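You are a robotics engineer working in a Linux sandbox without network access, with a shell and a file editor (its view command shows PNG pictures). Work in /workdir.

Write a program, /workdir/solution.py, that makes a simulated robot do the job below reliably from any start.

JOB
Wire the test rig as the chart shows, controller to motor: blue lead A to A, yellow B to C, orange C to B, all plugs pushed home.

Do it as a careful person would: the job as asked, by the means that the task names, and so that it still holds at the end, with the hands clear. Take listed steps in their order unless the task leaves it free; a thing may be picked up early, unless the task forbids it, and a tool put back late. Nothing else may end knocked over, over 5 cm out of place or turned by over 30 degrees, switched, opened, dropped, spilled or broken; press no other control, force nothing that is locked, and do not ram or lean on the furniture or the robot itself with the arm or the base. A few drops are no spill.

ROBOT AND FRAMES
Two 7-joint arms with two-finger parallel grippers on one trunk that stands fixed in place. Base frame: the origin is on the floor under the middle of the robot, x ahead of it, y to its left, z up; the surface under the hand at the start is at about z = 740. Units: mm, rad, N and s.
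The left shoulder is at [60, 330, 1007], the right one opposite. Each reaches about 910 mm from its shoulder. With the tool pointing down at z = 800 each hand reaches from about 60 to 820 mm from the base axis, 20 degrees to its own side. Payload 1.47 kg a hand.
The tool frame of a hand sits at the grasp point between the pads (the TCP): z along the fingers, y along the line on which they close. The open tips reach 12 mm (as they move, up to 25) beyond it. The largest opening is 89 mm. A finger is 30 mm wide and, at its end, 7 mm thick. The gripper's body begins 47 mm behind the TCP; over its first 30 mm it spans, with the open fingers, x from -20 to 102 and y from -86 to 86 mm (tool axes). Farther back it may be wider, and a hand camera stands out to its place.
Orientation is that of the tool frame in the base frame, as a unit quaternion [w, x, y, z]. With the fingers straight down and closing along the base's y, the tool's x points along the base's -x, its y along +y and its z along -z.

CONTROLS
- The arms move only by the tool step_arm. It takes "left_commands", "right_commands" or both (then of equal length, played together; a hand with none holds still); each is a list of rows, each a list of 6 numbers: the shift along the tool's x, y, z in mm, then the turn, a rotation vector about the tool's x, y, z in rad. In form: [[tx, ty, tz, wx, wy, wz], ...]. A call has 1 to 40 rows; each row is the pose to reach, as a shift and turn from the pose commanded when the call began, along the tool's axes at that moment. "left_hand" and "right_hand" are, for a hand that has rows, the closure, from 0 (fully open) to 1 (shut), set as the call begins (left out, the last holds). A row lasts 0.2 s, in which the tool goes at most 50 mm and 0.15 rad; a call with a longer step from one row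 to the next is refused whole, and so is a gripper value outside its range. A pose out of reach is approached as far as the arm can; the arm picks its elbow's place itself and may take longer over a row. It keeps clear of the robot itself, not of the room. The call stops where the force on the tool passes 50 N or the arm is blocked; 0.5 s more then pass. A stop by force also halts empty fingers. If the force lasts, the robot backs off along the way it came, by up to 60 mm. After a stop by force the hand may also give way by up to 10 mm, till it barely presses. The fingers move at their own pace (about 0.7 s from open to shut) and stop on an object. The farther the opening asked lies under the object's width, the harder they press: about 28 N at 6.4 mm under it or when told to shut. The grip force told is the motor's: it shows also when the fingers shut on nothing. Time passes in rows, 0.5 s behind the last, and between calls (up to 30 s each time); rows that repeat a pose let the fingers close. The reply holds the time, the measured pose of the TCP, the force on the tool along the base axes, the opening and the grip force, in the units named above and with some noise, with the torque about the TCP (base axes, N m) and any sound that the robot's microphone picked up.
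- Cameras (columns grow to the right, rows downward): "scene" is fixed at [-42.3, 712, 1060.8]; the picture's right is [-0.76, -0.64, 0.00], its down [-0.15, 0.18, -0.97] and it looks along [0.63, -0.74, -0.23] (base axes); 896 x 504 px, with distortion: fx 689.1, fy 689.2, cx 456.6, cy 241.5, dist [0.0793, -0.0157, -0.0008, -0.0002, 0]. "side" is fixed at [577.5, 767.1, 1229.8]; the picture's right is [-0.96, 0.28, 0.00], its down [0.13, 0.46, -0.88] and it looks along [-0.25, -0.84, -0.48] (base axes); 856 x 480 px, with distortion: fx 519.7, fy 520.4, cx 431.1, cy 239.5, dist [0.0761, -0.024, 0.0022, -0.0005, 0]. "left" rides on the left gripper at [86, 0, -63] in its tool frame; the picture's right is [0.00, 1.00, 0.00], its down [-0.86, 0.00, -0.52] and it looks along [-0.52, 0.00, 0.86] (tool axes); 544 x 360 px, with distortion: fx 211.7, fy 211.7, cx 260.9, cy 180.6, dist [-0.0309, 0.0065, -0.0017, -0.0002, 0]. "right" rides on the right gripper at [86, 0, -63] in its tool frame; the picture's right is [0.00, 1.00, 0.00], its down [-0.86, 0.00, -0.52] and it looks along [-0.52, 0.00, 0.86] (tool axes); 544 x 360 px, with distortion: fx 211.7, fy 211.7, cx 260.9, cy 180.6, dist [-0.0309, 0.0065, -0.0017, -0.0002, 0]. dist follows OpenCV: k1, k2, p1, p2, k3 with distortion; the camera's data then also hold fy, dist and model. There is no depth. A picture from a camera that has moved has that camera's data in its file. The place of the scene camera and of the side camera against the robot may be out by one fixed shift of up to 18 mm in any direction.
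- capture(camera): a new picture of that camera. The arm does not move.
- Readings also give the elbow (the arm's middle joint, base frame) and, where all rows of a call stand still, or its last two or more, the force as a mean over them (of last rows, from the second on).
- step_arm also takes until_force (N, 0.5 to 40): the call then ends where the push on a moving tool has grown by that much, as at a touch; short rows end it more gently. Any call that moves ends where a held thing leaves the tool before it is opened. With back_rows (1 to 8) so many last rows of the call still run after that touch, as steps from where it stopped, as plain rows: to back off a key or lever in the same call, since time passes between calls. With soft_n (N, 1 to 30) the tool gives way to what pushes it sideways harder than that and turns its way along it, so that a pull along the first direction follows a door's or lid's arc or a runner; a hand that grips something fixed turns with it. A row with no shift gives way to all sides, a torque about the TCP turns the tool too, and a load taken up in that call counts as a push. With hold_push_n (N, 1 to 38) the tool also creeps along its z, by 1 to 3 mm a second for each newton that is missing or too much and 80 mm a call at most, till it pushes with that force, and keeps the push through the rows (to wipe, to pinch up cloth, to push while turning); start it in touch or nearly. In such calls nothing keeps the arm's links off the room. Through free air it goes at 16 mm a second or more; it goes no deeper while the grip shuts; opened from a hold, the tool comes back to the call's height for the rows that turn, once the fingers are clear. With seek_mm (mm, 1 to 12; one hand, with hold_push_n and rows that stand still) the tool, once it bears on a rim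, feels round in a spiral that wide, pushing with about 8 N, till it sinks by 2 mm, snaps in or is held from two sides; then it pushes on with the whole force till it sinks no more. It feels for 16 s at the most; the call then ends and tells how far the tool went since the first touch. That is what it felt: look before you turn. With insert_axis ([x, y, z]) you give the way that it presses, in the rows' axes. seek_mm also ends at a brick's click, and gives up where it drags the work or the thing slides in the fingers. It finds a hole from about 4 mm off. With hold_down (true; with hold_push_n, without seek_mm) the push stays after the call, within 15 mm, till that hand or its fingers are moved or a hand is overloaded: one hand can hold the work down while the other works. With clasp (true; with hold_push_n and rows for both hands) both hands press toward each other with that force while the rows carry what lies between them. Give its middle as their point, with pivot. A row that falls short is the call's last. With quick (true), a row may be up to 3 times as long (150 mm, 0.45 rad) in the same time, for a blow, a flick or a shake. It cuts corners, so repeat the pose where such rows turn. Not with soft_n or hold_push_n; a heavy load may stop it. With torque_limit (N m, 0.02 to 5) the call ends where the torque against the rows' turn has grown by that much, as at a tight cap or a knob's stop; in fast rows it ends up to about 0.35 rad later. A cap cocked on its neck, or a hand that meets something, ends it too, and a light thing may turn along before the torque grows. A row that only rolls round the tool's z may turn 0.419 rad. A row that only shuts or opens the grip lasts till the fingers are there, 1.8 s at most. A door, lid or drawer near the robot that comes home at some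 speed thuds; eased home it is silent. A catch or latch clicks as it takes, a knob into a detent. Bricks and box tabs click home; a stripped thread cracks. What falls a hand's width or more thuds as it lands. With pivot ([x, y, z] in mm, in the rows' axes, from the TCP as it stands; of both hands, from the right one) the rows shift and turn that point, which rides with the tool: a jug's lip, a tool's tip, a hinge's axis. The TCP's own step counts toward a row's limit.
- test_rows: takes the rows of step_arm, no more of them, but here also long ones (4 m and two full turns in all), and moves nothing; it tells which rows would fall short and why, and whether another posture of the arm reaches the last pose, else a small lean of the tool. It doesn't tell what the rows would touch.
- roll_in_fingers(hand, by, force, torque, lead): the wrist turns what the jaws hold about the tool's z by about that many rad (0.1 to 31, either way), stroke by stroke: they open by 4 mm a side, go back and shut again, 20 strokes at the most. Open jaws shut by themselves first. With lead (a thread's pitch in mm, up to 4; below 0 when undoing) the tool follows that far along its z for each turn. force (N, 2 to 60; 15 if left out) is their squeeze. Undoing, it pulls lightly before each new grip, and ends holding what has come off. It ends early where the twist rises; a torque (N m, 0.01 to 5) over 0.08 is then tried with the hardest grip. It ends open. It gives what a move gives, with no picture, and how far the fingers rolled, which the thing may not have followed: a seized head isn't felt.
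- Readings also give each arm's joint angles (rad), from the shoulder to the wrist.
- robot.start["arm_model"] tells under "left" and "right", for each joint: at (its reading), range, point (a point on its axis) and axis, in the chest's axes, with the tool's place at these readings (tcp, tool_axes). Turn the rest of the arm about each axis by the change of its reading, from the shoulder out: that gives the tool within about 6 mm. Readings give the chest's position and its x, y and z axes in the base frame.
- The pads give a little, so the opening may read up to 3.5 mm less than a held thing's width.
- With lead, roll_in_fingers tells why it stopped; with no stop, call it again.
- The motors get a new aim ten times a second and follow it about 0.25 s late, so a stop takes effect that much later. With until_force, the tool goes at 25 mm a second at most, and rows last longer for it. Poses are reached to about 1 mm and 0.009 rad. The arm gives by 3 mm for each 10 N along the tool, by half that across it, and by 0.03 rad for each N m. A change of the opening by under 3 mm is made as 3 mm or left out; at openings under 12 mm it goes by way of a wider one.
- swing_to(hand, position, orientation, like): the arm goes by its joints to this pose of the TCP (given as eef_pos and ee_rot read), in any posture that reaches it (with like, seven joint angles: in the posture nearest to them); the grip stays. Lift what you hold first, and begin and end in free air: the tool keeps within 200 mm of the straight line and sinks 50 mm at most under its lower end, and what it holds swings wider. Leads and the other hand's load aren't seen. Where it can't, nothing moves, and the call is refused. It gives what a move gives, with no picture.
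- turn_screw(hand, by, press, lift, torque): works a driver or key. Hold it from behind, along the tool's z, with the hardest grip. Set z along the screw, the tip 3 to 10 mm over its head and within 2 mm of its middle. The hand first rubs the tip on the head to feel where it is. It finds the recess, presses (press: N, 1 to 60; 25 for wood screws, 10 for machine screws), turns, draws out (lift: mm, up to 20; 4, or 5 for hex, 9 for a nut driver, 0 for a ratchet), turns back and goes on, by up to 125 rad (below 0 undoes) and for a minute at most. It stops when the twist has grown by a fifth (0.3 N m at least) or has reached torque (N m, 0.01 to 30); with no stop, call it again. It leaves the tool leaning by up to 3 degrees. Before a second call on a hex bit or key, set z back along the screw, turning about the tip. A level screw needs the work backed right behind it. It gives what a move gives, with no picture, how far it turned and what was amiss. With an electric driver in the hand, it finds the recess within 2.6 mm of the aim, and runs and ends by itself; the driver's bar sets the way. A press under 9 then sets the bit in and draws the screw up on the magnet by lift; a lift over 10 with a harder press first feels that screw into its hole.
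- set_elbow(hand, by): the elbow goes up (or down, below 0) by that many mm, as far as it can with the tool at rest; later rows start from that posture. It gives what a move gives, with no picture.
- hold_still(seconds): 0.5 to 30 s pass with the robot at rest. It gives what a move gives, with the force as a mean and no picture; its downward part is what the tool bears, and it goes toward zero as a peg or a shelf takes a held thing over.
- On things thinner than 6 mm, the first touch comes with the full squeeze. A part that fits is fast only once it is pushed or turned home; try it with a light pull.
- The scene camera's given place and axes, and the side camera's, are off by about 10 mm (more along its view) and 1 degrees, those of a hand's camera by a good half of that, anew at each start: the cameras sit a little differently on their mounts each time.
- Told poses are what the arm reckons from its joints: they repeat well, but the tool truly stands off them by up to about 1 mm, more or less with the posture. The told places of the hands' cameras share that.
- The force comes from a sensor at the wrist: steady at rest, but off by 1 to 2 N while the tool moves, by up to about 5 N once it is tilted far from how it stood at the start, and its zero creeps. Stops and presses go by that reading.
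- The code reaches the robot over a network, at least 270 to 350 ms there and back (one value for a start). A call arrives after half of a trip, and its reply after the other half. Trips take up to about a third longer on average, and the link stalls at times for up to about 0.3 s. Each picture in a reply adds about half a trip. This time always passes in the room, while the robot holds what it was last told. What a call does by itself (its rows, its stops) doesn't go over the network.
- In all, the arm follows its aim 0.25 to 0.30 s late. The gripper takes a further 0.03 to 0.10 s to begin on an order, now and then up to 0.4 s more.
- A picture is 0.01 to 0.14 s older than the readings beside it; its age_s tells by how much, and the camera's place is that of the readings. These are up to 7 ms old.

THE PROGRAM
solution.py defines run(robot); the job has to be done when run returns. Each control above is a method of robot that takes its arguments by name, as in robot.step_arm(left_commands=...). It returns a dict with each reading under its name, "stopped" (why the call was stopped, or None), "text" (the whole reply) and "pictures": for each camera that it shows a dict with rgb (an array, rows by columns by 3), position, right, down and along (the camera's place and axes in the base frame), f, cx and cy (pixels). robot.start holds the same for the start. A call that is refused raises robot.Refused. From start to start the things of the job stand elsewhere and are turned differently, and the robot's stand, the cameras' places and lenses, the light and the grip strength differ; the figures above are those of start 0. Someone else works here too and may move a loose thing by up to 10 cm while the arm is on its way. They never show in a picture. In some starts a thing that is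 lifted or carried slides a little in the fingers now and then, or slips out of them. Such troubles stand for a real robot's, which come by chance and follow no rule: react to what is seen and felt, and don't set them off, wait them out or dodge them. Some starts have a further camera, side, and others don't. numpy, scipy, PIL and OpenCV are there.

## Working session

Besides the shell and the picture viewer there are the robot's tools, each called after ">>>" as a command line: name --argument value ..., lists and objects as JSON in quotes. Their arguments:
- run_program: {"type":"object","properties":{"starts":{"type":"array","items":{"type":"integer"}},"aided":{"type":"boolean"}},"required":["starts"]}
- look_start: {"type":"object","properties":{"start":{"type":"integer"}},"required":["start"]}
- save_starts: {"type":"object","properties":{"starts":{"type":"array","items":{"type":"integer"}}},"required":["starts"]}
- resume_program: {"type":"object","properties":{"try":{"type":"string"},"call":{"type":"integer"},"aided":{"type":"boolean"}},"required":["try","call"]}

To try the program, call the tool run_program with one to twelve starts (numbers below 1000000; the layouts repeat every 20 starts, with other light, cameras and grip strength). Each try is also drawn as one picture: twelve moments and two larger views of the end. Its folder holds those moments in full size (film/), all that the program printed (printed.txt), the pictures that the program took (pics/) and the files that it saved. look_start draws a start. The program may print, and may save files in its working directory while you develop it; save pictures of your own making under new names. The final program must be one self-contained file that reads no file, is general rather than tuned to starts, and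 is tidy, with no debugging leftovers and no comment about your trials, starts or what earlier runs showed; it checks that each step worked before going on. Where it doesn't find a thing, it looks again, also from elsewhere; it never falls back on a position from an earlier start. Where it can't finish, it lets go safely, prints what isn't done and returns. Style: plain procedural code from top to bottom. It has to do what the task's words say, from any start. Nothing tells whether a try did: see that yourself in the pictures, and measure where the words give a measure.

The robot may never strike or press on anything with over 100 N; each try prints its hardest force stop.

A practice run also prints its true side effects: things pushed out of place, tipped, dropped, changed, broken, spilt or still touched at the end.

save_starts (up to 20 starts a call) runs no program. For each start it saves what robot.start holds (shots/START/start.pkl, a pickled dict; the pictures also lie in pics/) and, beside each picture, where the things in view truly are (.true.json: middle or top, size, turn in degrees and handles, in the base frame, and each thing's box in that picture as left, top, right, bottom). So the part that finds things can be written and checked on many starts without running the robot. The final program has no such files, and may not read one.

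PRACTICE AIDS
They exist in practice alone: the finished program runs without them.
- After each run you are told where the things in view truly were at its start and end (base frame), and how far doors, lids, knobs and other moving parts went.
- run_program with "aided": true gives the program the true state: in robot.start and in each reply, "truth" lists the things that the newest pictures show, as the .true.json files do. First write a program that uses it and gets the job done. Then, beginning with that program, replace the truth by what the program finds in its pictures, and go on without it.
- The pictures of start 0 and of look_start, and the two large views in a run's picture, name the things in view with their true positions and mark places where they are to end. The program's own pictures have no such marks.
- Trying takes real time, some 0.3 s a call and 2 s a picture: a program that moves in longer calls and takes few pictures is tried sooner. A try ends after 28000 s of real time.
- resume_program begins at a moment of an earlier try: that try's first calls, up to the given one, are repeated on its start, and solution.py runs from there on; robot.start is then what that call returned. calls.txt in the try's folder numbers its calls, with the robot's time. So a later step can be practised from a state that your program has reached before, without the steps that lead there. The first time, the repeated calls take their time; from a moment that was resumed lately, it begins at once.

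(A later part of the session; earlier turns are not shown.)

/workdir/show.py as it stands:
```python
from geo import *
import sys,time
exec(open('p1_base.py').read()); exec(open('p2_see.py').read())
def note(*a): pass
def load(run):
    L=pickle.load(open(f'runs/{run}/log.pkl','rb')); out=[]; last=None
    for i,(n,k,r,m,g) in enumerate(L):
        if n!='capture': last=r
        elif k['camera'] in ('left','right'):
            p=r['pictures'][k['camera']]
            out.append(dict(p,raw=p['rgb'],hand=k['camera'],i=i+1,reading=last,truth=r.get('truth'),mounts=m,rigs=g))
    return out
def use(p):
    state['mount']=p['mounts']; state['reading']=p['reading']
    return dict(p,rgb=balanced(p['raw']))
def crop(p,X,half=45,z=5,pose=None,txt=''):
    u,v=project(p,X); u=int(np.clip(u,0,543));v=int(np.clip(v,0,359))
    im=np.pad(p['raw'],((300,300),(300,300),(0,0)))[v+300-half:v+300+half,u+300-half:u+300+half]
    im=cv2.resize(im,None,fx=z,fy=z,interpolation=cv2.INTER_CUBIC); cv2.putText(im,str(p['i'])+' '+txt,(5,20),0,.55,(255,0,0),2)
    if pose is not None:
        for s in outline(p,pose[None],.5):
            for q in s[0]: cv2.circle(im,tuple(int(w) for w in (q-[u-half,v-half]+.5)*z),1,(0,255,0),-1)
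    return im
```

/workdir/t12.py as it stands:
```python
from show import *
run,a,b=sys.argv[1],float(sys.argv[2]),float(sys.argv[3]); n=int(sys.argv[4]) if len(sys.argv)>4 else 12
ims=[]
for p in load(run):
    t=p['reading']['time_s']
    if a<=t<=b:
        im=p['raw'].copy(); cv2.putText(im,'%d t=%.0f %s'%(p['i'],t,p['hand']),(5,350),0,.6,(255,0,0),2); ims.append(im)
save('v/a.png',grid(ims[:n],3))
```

View /workdir/runs/009_start3/film.png

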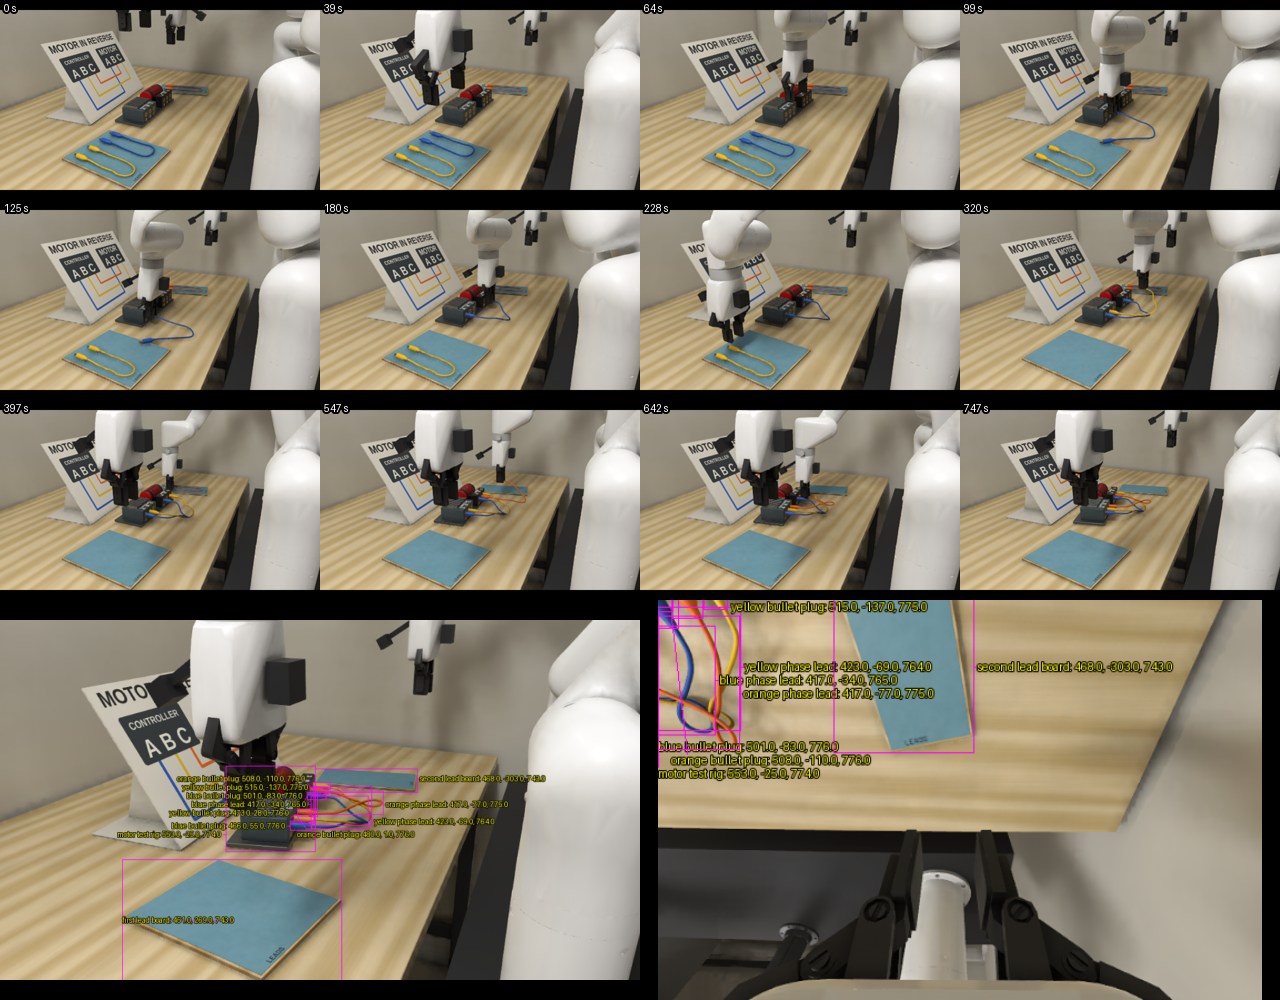

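```bash
cd /workdir && ls runs && python stats.py 008_start0 008_start2 009_start1 009_start3 009_start4 009_start10 && cat t12.py && cat show.py && ls runs/009_start3 && python - <<'E'
import json
for s in (3,):
    d=json.load(open(f'shots/{s}/pics/000_scene.true.json'))
    for t in (d if isinstance(d,list) else d.get('things',d)): print(t)
E
```

```text
002_start0
003_start0
004_start0
005_start0
005_start1
005_start10
006_start0
007_start0
007_start10
007_start2
008_start0
008_start2
009_start1
009_start10
009_start3
009_start4
008_start0Traceback (most recent call last):
  File "/workdir/stats.py", line 4, in <module>
    for l in open(f'runs/{run}/notes.txt'):
             ~~~~^^^^^^^^^^^^^^^^^^^^^^^^^
FileNotFoundError: [Errno 2] No such file or directory: 'runs/008_start0/notes.txt'
```

```bash
cd /workdir && python stats.py 009_start1 009_start3 009_start4 009_start10 ; cat t12.py ; cat show.py ; ls runs/009_start3 ; python - <<'E'
import json
for s in (3,):
    d=json.load(open(f'shots/{s}/pics/000_scene.true.json'))
    for t in (d if isinstance(d,list) else d.get('things',d)): print(t)
E
```

```text
009_start1
    67.3 == blue controller A left      | p3/0 peak 12 SNAP 8.7:9 9.2:11 9.2:16 9.3:18 seat -1.6
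    135.7 == blue motor A left          | p8/7 peak 18 SNAP 8.2:16 9.7:17 9.7:20 9.8:23 seat -1.4
    210.8 == yellow controller B left   | p-0/0 peak 12 SNAP 9.8:12 9.8:16 9.9:18 9.8:22 seat 0.9
    282.3 == yellow motor C left        | p2/-1 peak 18 SNAP 9.3:14 9.7:18 11.6:17 13.6:16 R[ 2.6 -1.6 -0.12] 1.05 seat 0.7
    367.6 == orange motor B right       | R[-1.41 2.52 -0.07] 0.17 p-0/0 peak 22 SNAP 10.1:18 10.1:21 11.2:22 13.3:22 R[ 2.24 -1.38 -0.19] 0.93 seat 1.4
    448.2 == orange controller C left   | R[ 1.01 -1.65 0.3 ] -0.17 p6/0 peak 22 SNAP 9.3:17 9.6:22 10.0:25 19.3:10 R[7.51 2.55 0.19] -2.42 seat 1.1
009_start3
    67.2 == blue controller A left      | p1/0 peak 12 SNAP 8.8:9 9.7:11 9.7:15 9.7:19 seat -1.2
    135.9 == blue motor A left          | p1/0 peak 15 SNAP 9.3:14 9.4:18 9.4:21 9.5:23 R[-2.3 1.78 -0.12] 0.02 seat -1.4
    219.8 == yellow controller B left   | R[ 2.35 -1.89 0.28] -0.04 p1/0 peak 15 SNAP 8.9:15 9.6:17 9.7:22 10.4:22 seat 0.6
    292.5 == yellow motor C left        | p6/6 peak 11 SNAP 9.5:9 9.9:11 10.0:15 10.1:17 R[-1.58 1.77 0.31] 0.12 seat 0.6
    380.4 == orange motor B right       | p-0/0 R[ 6.13 -2.79 0.02] 2.7 peak 18 NOSNAP seat 5.4
    448.4 AGAIN 5.39                    | R[ 6.03 -2.03 -0.03] 2.56 peak 18 NOSNAP seat 5.5
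    483.6 AGAIN 5.46                    | R[ 6.08 -2.15 -0.04] 2.71 peak 17 NOSNAP seat 5.4
    521.5 == orange controller C right  | p-2/0 peak 13 SNAP 9.3:10 9.4:13 9.4:16 9.4:19 seat 1.1
    596.5 AGAIN 5.68                    | R[ 6.36 -2.59 -0.05] 2.77 peak 17 NOSNAP seat 4.8
    631.5 AGAIN 4.81                    | R[ 6.89 -2.68 -0.04] 2.93 peak 19 NOSNAP seat 4.5 R[ 2.07 -2.78 0.37] 0.02 R[-1.93 3. -0.34] -0.03
    702.9 AGAIN 4.43                    | peak 18 SNAP 12.3:13 13.8:15 13.8:4 13.8:3 R[ 4.44 -1.52 0.09] 1.76 seat 1.7
009_start4
    65.6 == blue controller A left      | p2/0 peak 13 SNAP 8.4:13 9.5:15 9.4:18 10.9:18 R[1.07 0.6 0.09] -0.37 seat -1.6
    134.7 == blue motor A left          | p2/0 peak 13 SNAP 9.0:10 9.3:12 9.3:16 9.4:19 seat -1.4
    205.9 == yellow controller B left   | p1/0 peak 12 SNAP 9.6:12 9.6:15 9.6:18 9.7:21 seat 0.8
    277.0 == yellow motor C left        | p2/1 peak 9 SNAP 8.6:9 9.7:10 9.7:13 9.7:16 R[-1.01 -0.04 -0.12] -0.1 seat 0.5
    363.2 == orange motor B right       | p0/0 peak 9 SNAP 9.1:9 9.6:11 9.6:15 9.7:18 seat 1.1
    431.9 == orange controller C right  | p-0/1 peak 9 SNAP 8.0:8 9.0:9 9.4:10 9.4:15 R[ 1.99 -0.15 0.15] 0.08 seat 0.9 R[-1.48 -0.04 0.06] -0.08
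009_start10
    64.4 == blue controller A left      | p3/2 peak 16 SNAP 8.1:13 9.2:15 9.2:19 11.1:21 R[1.26 0.55 0.08] -0.43 seat -1.0
    130.1 == blue motor A left          | p2/0 peak 20 SNAP 8.4:16 9.8:18 9.9:22 10.1:23 seat -1.1
    210.0 == yellow controller B left   | R[-0.59 0.92 -0.1 ] -0.08 p-0/0 peak 11 SNAP 9.6:10 9.7:13 9.8:16 9.8:20 seat 1.1
    281.7 == yellow motor C right       | p14/16 p15/16 REGRASP
    348.2 == yellow motor C right       | LOST REGRASP
    399.3 == yellow motor C right       | MISSED
    444.0 == yellow motor C right       | MISSED
    487.6 == yellow motor C right       | MISSED
    531.7 == yellow motor C right       | MISSED
    575.9 == yellow motor C right       | MISSED
    620.3 == yellow motor C right       | MISSED
    665.5 == yellow motor C right       | MISSED
    710.7 == yellow motor C right       | MISSED
    755.6 == yellow motor C right       | MISSED
    813.9 == orange motor B right       | LOST R[-47.59 -53.78 -0.03] 3.23 p1/0 peak 17 SNAP 9.8:15 15.2:8 15.1:2 15.2:2 R[ 3.49 -1.67 -0.24] 1.54 seat 9.0
    886.0 AGAIN 8.97                    | R[ 8.87 -2.96 0.11] 3.74 peak 18 NOSNAP seat 0.1
    956.2 == orange controller C right  | MISSED
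    995.9 == orange controller C right  | MISSED
    1004.0 == orange controller C right | MOVED MISSED
    1050.5 == orange controller C right | MISSED
    1085.9 == orange controller C right | MISSED
    1093.2 == orange controller C right | MOVED MISSED
    1142.9 == orange controller C right | MISSED
    1150.2 == orange controller C right | MOVED MISSED
from show import *
run,a,b=sys.argv[1],float(sys.argv[2]),float(sys.argv[3]); n=int(sys.argv[4]) if len(sys.argv)>4 else 12
ims=[]
for p in load(run):
    t=p['reading']['time_s']
    if a<=t<=b:
        im=p['raw'].copy(); cv2.putText(im,'%d t=%.0f %s'%(p['i'],t,p['hand']),(5,350),0,.6,(255,0,0),2); ims.append(im)
save('v/a.png',grid(ims[:n],3))
from geo import *
import sys,time
exec(open('p1_base.py').read()); exec(open('p2_see.py').read())
def note(*a): pass
def load(run):
    L=pickle.load(open(f'runs/{run}/log.pkl','rb')); out=[]; last=None
    for i,(n,k,r,m,g) in enumerate(L):
        if n!='capture': last=r
        elif k['camera'] in ('left','right'):
            p=r['pictures'][k['camera']]
            out.append(dict(p,raw=p['rgb'],hand=k['camera'],i=i+1,reading=last,truth=r.get('truth'),mounts=m,rigs=g))
    return out
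def use(p):
    state['mount']=p['mounts']; state['reading']=p['reading']
    return dict(p,rgb=balanced(p['raw']))
def crop(p,X,half=45,z=5,pose=None,txt=''):
    u,v=project(p,X); u=int(np.clip(u,0,543));v=int(np.clip(v,0,359))
    im=np.pad(p['raw'],((300,300),(300,300),(0,0)))[v+300-half:v+300+half,u+300-half:u+300+half]
    im=cv2.resize(im,None,fx=z,fy=z,interpolation=cv2.INTER_CUBIC); cv2.putText(im,str(p['i'])+' '+txt,(5,20),0,.55,(255,0,0),2)
    if pose is not None:
        for s in outline(p,pose[None],.5):
            for q in s[0]: cv2.circle(im,tuple(int(w) for w in (q-[u-half,v-half]+.5)*z),1,(0,255,0),-1)
    return im
calls.txt
film
film.png
log.pkl
notes.txt
pics
printed.txt
solution.py
{'name': 'blue phase lead', 'centre': [421.0, 227.0, 750.0], 'corners': [[369.0, 214.0, 749.0], [488.0, 196.0, 753.0], [494.0, 240.0, 753.0], [368.0, 250.0, 749.0]], 'top_z': 753.0, 'box': [310, 351, 433, 412]}
{'name': 'blue bullet plug', 'centre': [515.0, 237.0, 753.0], 'size': [12.0, 12.0, 47.0], 'yaw': -97.0, 'tilt': 90, 'foot_top_z': [747.0, 759.0], 'box': [277, 358, 314, 376]}
{'name': 'blue bullet plug', 'centre': [510.0, 194.0, 753.0], 'size': [12.0, 12.0, 47.0], 'yaw': -97.0, 'tilt': 90, 'foot_top_z': [747.0, 759.0], 'box': [306, 339, 342, 357]}
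{'name': 'yellow phase lead', 'centre': [432.0, 316.0, 750.0], 'corners': [[374.0, 311.0, 749.0], [499.0, 286.0, 753.0], [505.0, 329.0, 753.0], [377.0, 341.0, 749.0]], 'top_z': 753.0, 'box': [242, 392, 379, 468]}
{'name': 'yellow bullet plug', 'centre': [526.0, 327.0, 753.0], 'size': [12.0, 12.0, 47.0], 'yaw': -97.0, 'tilt': 90, 'foot_top_z': [747.0, 759.0], 'box': [207, 400, 247, 422]}
{'name': 'yellow bullet plug', 'centre': [521.0, 283.0, 753.0], 'size': [12.0, 12.0, 47.0], 'yaw': -97.0, 'tilt': 90, 'foot_top_z': [747.0, 759.0], 'box': [244, 378, 282, 398]}
{'name': 'orange phase lead', 'centre': [443.0, -307.0, 750.0], 'corners': [[384.0, -301.0, 749.0], [391.0, -331.0, 749.0], [517.0, -315.0, 753.0], [508.0, -272.0, 753.0]], 'top_z': 753.0, 'box': [485, 211, 567, 229]}
{'name': 'orange bullet plug', 'centre': [529.0, -267.0, 753.0], 'size': [12.0, 12.0, 47.0], 'yaw': -78.0, 'tilt': 90, 'foot_top_z': [747.0, 759.0], 'box': [457, 215, 485, 223]}
{'name': 'orange bullet plug', 'centre': [538.0, -311.0, 753.0], 'size': [12.0, 12.0, 47.0], 'yaw': -78.0, 'tilt': 90, 'foot_top_z': [747.0, 759.0], 'box': [463, 207, 490, 216]}
{'name': 'motor test rig', 'centre': [517.0, -28.0, 774.0], 'size': [270.0, 110.0, 68.0], 'yaw': -91.0, 'tilt': 0, 'foot_top_z': [740.0, 808.0], 'box': [321, 208, 486, 329]}
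{'name': 'second lead board', 'centre': [468.0, -303.0, 743.0], 'size': [110.0, 230.0, 7.0], 'yaw': -78.0, 'tilt': 0, 'foot_top_z': [740.0, 747.0], 'box': [451, 208, 584, 241]}
{'name': 'first lead board', 'centre': [451.0, 268.0, 743.0], 'size': [180.0, 230.0, 7.0], 'yaw': -97.0, 'tilt': 0, 'foot_top_z': [740.0, 747.0], 'box': [171, 335, 478, 508]}
{'name': 'wiring chart', 'centre': [741.0, -43.0, 873.0], 'size': [420.0, 193.0, 265.0], 'yaw': -86.0, 'tilt': 0, 'foot_top_z': [740.0, 1005.0], 'box': [113, 55, 402, 325]}
```

```bash
cd /workdir && grep -n "" runs/009_start3/notes.txt | sed -n '150,300p' | cut -c1-200
```

```text
150: 460.9    push [ 3.5 -0.7  0. ] F [-12.7  -2.    4.1] M [ 0.   -0.06 -0.02] ypr [ 0.2 -0.2 -0.6] 
151: 462.4    push [ 3.6 -0.8 -0. ] F [-15.4  -1.2   3.6] M [-0.   -0.01 -0.02] ypr [-0.3 -0.1 -0.2] 
152: 463.9    push [ 3.6 -0.9  0. ] F [-17.1  -0.8   2.9] M [ 0.02 -0.01  0.  ] ypr [-0.5  0.  -0.5] 
153: 465.4    push [ 7.1 -1.8 -0.2] F [-14.7  -1.1   1.5] M [0.01 0.02 0.  ] ypr [-0.5  0.  -0.5] 
154: 466.9    push [ 9.3 -2.3 -0.1] F [-13.8  -1.5  -0.1] M [ 0.02 -0.02 -0.  ] ypr [-0.3  0.2 -0.7] 
155: 468.4    push [ 9.3 -2.3 -0.2] F [-18.   -2.3   1.9] M [ 0.   -0.03  0.01] ypr [-0.4  0.1 -0.8] 
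156: 470.0    push [13.2 -3.3  0.1] F [-14.2  -2.3   0.3] M [0.01 0.06 0.07] ypr [-0.5  0.3 -0.6] 
157: 471.5    push [13.2 -3.3  0.2] F [-3.4  1.  -5.4] M [ 0.02 -0.02  0.  ] ypr [-0.3  0.7 -1. ] 
158: 473.0    push [13.1 -3.3  0.2] F [-3.5  0.4 -5.5] M [ 0.02 -0.01 -0.  ] ypr [-0.2  0.5 -1.1] 
159: 474.5    push [13.1 -3.3  0.2] F [ 0.3  0.4 -6.2] M [0.03 0.02 0.01] ypr [-0.   0.4 -0.7] 
160: 476.9    push [13.1 -3.2  0.2] F [-0.7 -2.4 -1.4] M [0.04 0.07 0.05] ypr [-0.2  0.2 -1.3] 
161: 483.6 rig 5 [ 6.03 -2.03 -0.03] 2.56 0.09
162: 483.6 seat motor B [-5.46  1.36  0.14] match 0.73
163: 483.6 AGAIN 5.46
164: 493.1    push [ 4.  -1.1  0.5] F [-3.8 -2.9  3. ] M [-0.03  0.03 -0.02] ypr [-0.1 -0.4  0.2] 
165: 494.6    push [ 3.9 -1.1  0.4] F [-6.6 -1.2  3.4] M [-0.04  0.   -0.01] ypr [ 0.  -0.2  0.2] 
166: 496.1    push [ 3.9 -1.1  0.4] F [-9.5 -1.3  3.6] M [ 0.02  0.06 -0.02] ypr [ 0.2 -0.5  0.2] 
167: 497.6    push [ 4.  -1.2  0.4] F [-14.   -1.2   5.5] M [-0.01  0.02 -0.01] ypr [-0.1 -0.8  0.3] 
168: 499.1    push [ 4.1 -1.2  0.3] F [-16.2  -0.7   3.2] M [-0.    0.06  0.01] ypr [-0.6 -0.9  0.7] 
169: 500.6    push [ 6.4 -1.6  0.3] F [-14.2  -0.6   1.7] M [ 0.01  0.06 -0.  ] ypr [-0.3 -0.7  0.4] 
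170: 502.0    push [ 7.8 -1.8  0.3] F [-14.2  -1.5   1.1] M [0.01 0.05 0.  ] ypr [-0.5 -1.3 -0.2] 
171: 503.5    push [ 7.9 -1.8  0.3] F [-16.9  -1.7   2.2] M [ 0.05  0.06 -0.  ] ypr [-0.1 -1.6  0.4] 
172: 505.1    push [14.3 -3.1  0. ] F [-8.8 -1.5 -2.4] M [0.   0.07 0.07] ypr [-0.2 -1.3  0.1] 
173: 506.6    push [14.4 -3.1 -0. ] F [-3.2  0.2 -5. ] M [-0.04  0.03  0.03] ypr [ 0.1 -1.7 -0.5] 
174: 508.1    push [14.3 -3.2  0. ] F [-3.   0.6 -6. ] M [-0.02  0.06  0.05] ypr [-0.2 -1.6  0.3] 
175: 509.6    push [14.3 -3.1  0. ] F [-3.4 -1.1 -2.8] M [0.04 0.04 0.01] ypr [ 0.4 -2.   0.3] 
176: 511.1    push [14.3 -3.1  0. ] F [ 2.6  0.9 -4.3] M [-0.02  0.05  0.01] ypr [ 0.4 -2.2 -0.3] 
177: 512.6    push [14.  -3.1  0.1] F [-0.6  0.4  0. ] M [-0.06  0.01  0.01] ypr [ 0.5 -2.7  0.5] 
178: 518.5 rig 5 [ 6.08 -2.15 -0.04] 2.71 0.09
179: 518.5 seat motor B [-5.37  1.33  0.1 ] match 0.74
180: 521.5 free orange [(1.8, array([-112., -176.,  -26.]))]
181: 521.5 == orange controller C right
182: 526.1 free orange [(1.79, array([-114., -177.,  -24.]))]
183: 532.2 table orange at [-114.03 -177.5   -28.16] yaw -63.66 pitch 1.62 match 0.78 | TRUE off [ 0.76 -0.15 -1.82] 0.87 0
184: 538.2 touch [-7.42 -0.07 17.38] 
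185: 553.6 hand right [  7.     1.12 -22.07] pitch -2.68 match 0.56 gap 12.8 | TRUE [  9.18   0.14 -19.8 ] 0
186: 559.0 reach 0.88
187: 560.2 hand right [  7.66   1.14 -21.36] pitch -1.87 match 0.55 gap 12.8 | TRUE [  9.18   0.14 -19.8 ] 0
188: 563.4    push [-1.6 -0.5 -0.3] F [-0.8 -0.5  0. ] M [ 0.07 -0.03  0.01] ypr [-0.2  1.7 -0.2] 
189: 564.9    push [ 0.2  0.2 -1.6] F [-2.7  0.7 -2.2] M [ 0.04 -0.03  0.02] ypr [ 0.3  1.9 -0.5] 
190: 566.4    push [ 1.9  0.  -1.7] F [-5.  -0.4 -0.5] M [ 0.02 -0.09 -0.  ] ypr [-0.   2.2  0. ] 
191: 567.9    push [ 3.2  0.2 -1.4] F [-6.4 -0.5  0.1] M [-0.01 -0.06 -0.  ] ypr [ 0.1  2.6 -0.6] 
192: 569.4    push [ 4.4  0.3 -1.7] F [-9.1 -0.8  1.7] M [-0.   -0.03 -0.02] ypr [ 0.1  2.4 -0.7] 
193: 570.9    push [ 4.8  0.2 -1.6] F [-10.7  -1.9   0.8] M [-0.   -0.03 -0.01] ypr [ 0.4  3.  -0.2] 
194: 572.4    push [ 5.5  0.2 -1.6] F [-13.2  -0.9   1.8] M [-0.04 -0.05 -0.02] ypr [-0.   3.1 -0.7] 
195:   [315 step_arm t=573.9] ['heard: snap']
196: 573.9    push [ 9.3  0.3 -1.4] F [-10.3  -0.4   0.2] M [-0.02 -0.03 -0.  ] ypr [-0.1  3.3 -0.4] SNAP
197: 575.4    push [ 9.4  0.3 -1.4] F [-12.8  -0.2   0.3] M [ 0.01 -0.03 -0.02] ypr [-0.   3.1 -0.4] SNAP
198: 576.9    push [ 9.4  0.2 -1.4] F [-16.3  -1.6   2.2] M [-0.02  0.09  0.01] ypr [-0.2  3.4 -0. ] SNAP
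199: 578.4    push [ 9.4  0.2 -1.3] F [-18.6  -1.2   3. ] M [-0.04  0.02 -0.03] ypr [-0.1  3.3  0.1] SNAP
200: 579.9    push [ 9.3  0.1 -1.3] F [-4.8  2.3 -4.1] M [0.   0.01 0.04] ypr [-0.7  3.5 -0.3] SNAP
201: 581.5    push [ 9.4  0.1 -1.2] F [-2.8  2.  -4.6] M [-0.01 -0.04 -0.01] ypr [-0.1  3.5 -0.3] SNAP
202: 583.0    push [ 9.4  0.2 -1.2] F [-1.9  2.2 -3.9] M [ 0.01 -0.05  0.01] ypr [-0.2  3.3  0.2] SNAP
203: 584.5    push [ 9.4  0.1 -1.4] F [-1.1  2.6 -3.5] M [-0.01 -0.04 -0.01] ypr [-0.1  3.4 -0. ] SNAP
204: 586.0    push [ 9.3  0.1 -1.2] F [-1.3  0.9 -0.5] M [-0.04  0.03 -0.01] ypr [-0.2  3.9 -0.1] SNAP
205: 591.7 seat controller C [-1.12  0.35  0.11] match 0.72
206: 594.5 seat motor C [-1.63  1.28  0.17] match 0.74
207: 596.5 seat motor B [-5.68  1.29  0.12] match 0.79
208: 596.5 AGAIN 5.68
209: 605.8    push [ 3.2 -1.   0.3] F [-3.9 -2.5  2.1] M [-0.06 -0.03 -0.05] ypr [-0.  -0.4  0.2] 
210: 607.3    push [ 3.1 -1.   0.1] F [-8.3 -2.6  3.8] M [-0.03  0.02 -0.04] ypr [-0.1 -0.2  0.3] 
211: 608.9    push [ 3.2 -1.1  0.2] F [-11.9  -1.3   4. ] M [-0.02  0.02 -0.03] ypr [-0.5 -0.1  0.9] 
212: 610.4    push [ 3.3 -1.2  0.2] F [-14.7  -0.4   3.9] M [-0.05  0.03 -0.01] ypr [-0.6 -0.2  0.9] 
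213: 611.9    push [ 3.2 -1.1  0.2] F [-15.8  -0.8   3.1] M [-0.02  0.03 -0.03] ypr [-0.6 -0.4  0.9] 
214: 613.4    push [ 5.9 -1.7  0.1] F [-14.6  -0.7   1.7] M [-0.06  0.03 -0.03] ypr [-0.8 -0.7  0.9] 
215: 614.9    push [ 9.  -2.3 -0.2] F [-11.5  -0.2  -0.9] M [-0.05  0.05  0.02] ypr [-1.  -0.3  1.2] 
216: 616.3    push [ 9.1 -2.4 -0.1] F [-17.1  -1.9   2.7] M [-0.01  0.03  0.  ] ypr [-0.9 -1.   2.2] 
217: 618.0    push [11.7 -2.9 -0. ] F [-14.1  -1.2  -0.8] M [-0.01  0.04  0.07] ypr [-1.1 -0.8  1.5] 
218: 619.5    push [14.  -3.5  0. ] F [-14.6  -1.7   0.7] M [-0.06  0.03  0.03] ypr [-0.6 -0.7  1.7] 
219: 621.0    push [13.9 -3.4  0. ] F [-2.8  1.1 -6.1] M [-0.03  0.07  0.03] ypr [-0.5 -0.9  2. ] 
220: 622.5    push [13.9 -3.4 -0. ] F [-2.6  0.4 -5.5] M [-0.04  0.06  0.02] ypr [-0.4 -1.1  1.8] 
221: 624.0    push [13.9 -3.4  0. ] F [-2.4  1.3 -4.7] M [-0.05  0.05 -0.  ] ypr [-0.1 -1.3  2.3] 
222: 625.5    push [13.9 -3.5  0.2] F [-0.1  0.7 -2.7] M [-0.03  0.05  0.06] ypr [-0.6 -1.9  2.4] 
223: 631.5 rig 5 [ 6.36 -2.59 -0.05] 2.77 0.09
224: 631.5 seat motor B [-4.81  1.52  0.12] match 0.73
225: 631.5 AGAIN 4.81
226: 640.9    push [ 3.2 -1.1  0.2] F [-4.  -2.3  2.4] M [ 0.06 -0.04 -0.02] ypr [-0.  -0.4  0.1] 
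227: 642.4    push [ 3.2 -1.1  0.3] F [-7.1 -2.7  1.9] M [ 0.03 -0.01 -0.01] ypr [-0.1  0.  -0.6] 
228: 643.9    push [ 3.2 -1.1  0.2] F [-11.6  -2.7   4.6] M [ 0.03 -0.02 -0.02] ypr [-0.  -0.1 -0.4] 
229: 645.5    push [ 3.3 -1.   0. ] F [-15.   -2.3   4.6] M [ 0.03 -0.   -0.  ] ypr [ 0.1  0.2 -1. ] 
230: 647.0    push [ 3.3 -1.1 -0. ] F [-18.7  -1.6   4.9] M [ 0.02 -0.07 -0.01] ypr [-0.3 -0.1 -0.6] 
231: 648.5    push [ 6.1 -1.7 -0.3] F [-15.2  -0.7   1.3] M [-0.01 -0.03 -0.  ] ypr [-0.5  0.5 -0.8] 
232: 650.0    push [ 8.9 -2.4 -0.1] F [-12.8  -0.9  -1. ] M [ 0.04 -0.01  0.01] ypr [-0.4  1.  -1. ] 
233: 651.5    push [ 8.9 -2.4 -0.1] F [-16.2  -1.1   0.9] M [ 0.03 -0.04  0.01] ypr [-0.4  0.9 -1. ] 
234: 653.1    push [11.7 -3.1 -0.4] F [-14.1  -2.4  -0.4] M [ 0.09 -0.02  0.06] ypr [-0.3  0.7 -1.6] 
235: 654.5    push [14.5 -3.5 -0.1] F [-13.6  -1.9  -0.8] M [ 0.05 -0.02  0.07] ypr [-0.   1.2 -1.7] 
236: 656.1    push [14.5 -3.6 -0. ] F [-3.   0.1 -6.3] M [0.03 0.01 0.08] ypr [-0.2  1.8 -1.9] 
237: 657.6    push [14.5 -3.5 -0. ] F [-2.1 -1.2 -5.9] M [ 0.02  0.08 -0.01] ypr [ 0.8  1.6 -1.9] 
238: 659.0    push [14.5 -3.4 -0. ] F [-2.1 -1.  -4.9] M [0.02 0.07 0.  ] ypr [ 0.8  1.  -1.9] 
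239: 660.5    push [14.5 -3.5  0. ] F [-2.1 -1.3  0. ] M [0.06 0.16 0.04] ypr [ 0.4  0.6 -2.4] 
240: 666.2 rig 4 [ 6.89 -2.68 -0.04] 2.93 0.08
241: 666.2 seat motor B [-4.52  1.41  0.1 ] match 0.68
242: 668.2 seat motor A [ 1.61  1.12 -0.11] match 0.72
243: 670.6 seat controller C [-1.73 -0.23  0.11] match 0.74
244: 672.6 seat controller B [-1.44  0.02  0.15] match 0.7
245: 680.5 rig 4 [ 2.07 -2.78  0.37] 0.02 0.11
246: 680.5 seat controller A [ 1.29 -0.62 -0.08] match 0.75
247: 683.5 search 0.97 [502.43 -37.7  776.    12.51]
248: 688.4 seat controller A [ 1.42 -0.61 -0.05] match 0.75
249: 690.4 seat controller B [-0.9  -0.04  0.18] match 0.76
250: 692.5 seat controller C [-1.13 -0.25  0.08] match 0.77
251: 700.8 rig 6 [-1.93  3.   -0.34] -0.03 0.06
252: 700.8 seat motor A [ 1.46  1.11 -0.19] match 0.71
253: 702.9 seat motor B [-4.43  1.34  0.07] match 0.73
254: 702.9 AGAIN 4.43
255: 712.4    push [ 4.5 -0.8  0.5] F [-4.3 -2.4  1.8] M [ 0.   -0.01 -0.03] ypr [-0.2  0.2 -0.3] 
256: 713.9    push [ 4.4 -0.8  0.5] F [-9.2 -2.5  4.4] M [ 0.01 -0.06 -0.03] ypr [-0.1 -0.1 -0.2] 
257: 715.4    push [ 4.5 -0.8  0.4] F [-12.   -2.    3.9] M [ 0.04 -0.02 -0.01] ypr [-0.1  0.2 -0.1] 
258: 716.9    push [ 4.5 -0.8  0.4] F [-15.5  -1.6   4.6] M [ 0.07 -0.01 -0.01] ypr [-0.4  0.2 -0.1] 
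259: 718.4    push [ 5.7 -1.   0.4] F [-16.1  -2.    3.2] M [ 0.03 -0.01 -0.02] ypr [-0.2  0.2 -0.8] 
260: 719.8    push [ 8.4 -1.6  0.4] F [-14.   -1.1   0.2] M [ 0.01 -0.06 -0.01] ypr [-0.4  0.8 -1. ] 
261: 721.3    push [ 8.5 -1.6  0.5] F [-17.7  -1.    2.6] M [ 0.03 -0.09 -0.02] ypr [-0.4  0.7 -1. ] 
262:   [408 step_arm t=722.9] ['heard: snap']
263: 722.9    push [12.3 -2.1  0.5] F [-13.1  -1.2  -1.7] M [ 0.02 -0.05 -0.01] ypr [-0.7  1.3 -0.8] SNAP
264: 724.4    push [13.8 -2.5  0.8] F [-15.4  -1.8   0.1] M [-0.02 -0.05  0.1 ] ypr [-0.8  1.7 -1. ] SNAP
265: 725.9    push [13.8 -2.4  0.9] F [-3.7  0.8 -6. ] M [-0.07  0.01  0.01] ypr [-0.3  2.3 -1.5] SNAP
266: 727.4    push [13.8 -2.4  0.9] F [-3.4  1.6 -5.7] M [-0.02 -0.04 -0.01] ypr [-0.1  2.3 -0.6] SNAP
267: 728.9    push [13.9 -2.3  0.9] F [-2.9  1.5 -4.7] M [-0.03 -0.05 -0.02] ypr [ 0.   1.8 -0.7] SNAP
268: 731.2    push [13.8 -2.4  1.1] F [ 2.4  2.9 -3.1] M [-0.01  0.14 -0.01] ypr [-0.4  2.7 -0.6] SNAP
269: 732.6    push [13.8 -2.5  1. ] F [ 0.7  0.9 -0.3] M [-0.02  0.09 -0.  ] ypr [-0.4  1.5 -0.4] SNAP
270: 740.4 rig 5 [ 4.44 -1.52  0.09] 1.76 0.09
271: 740.4 seat motor B [-1.7   1.2   0.15] match 0.68
272: 742.5 seat motor C [-2.13  1.44  0.01] match 0.64
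```

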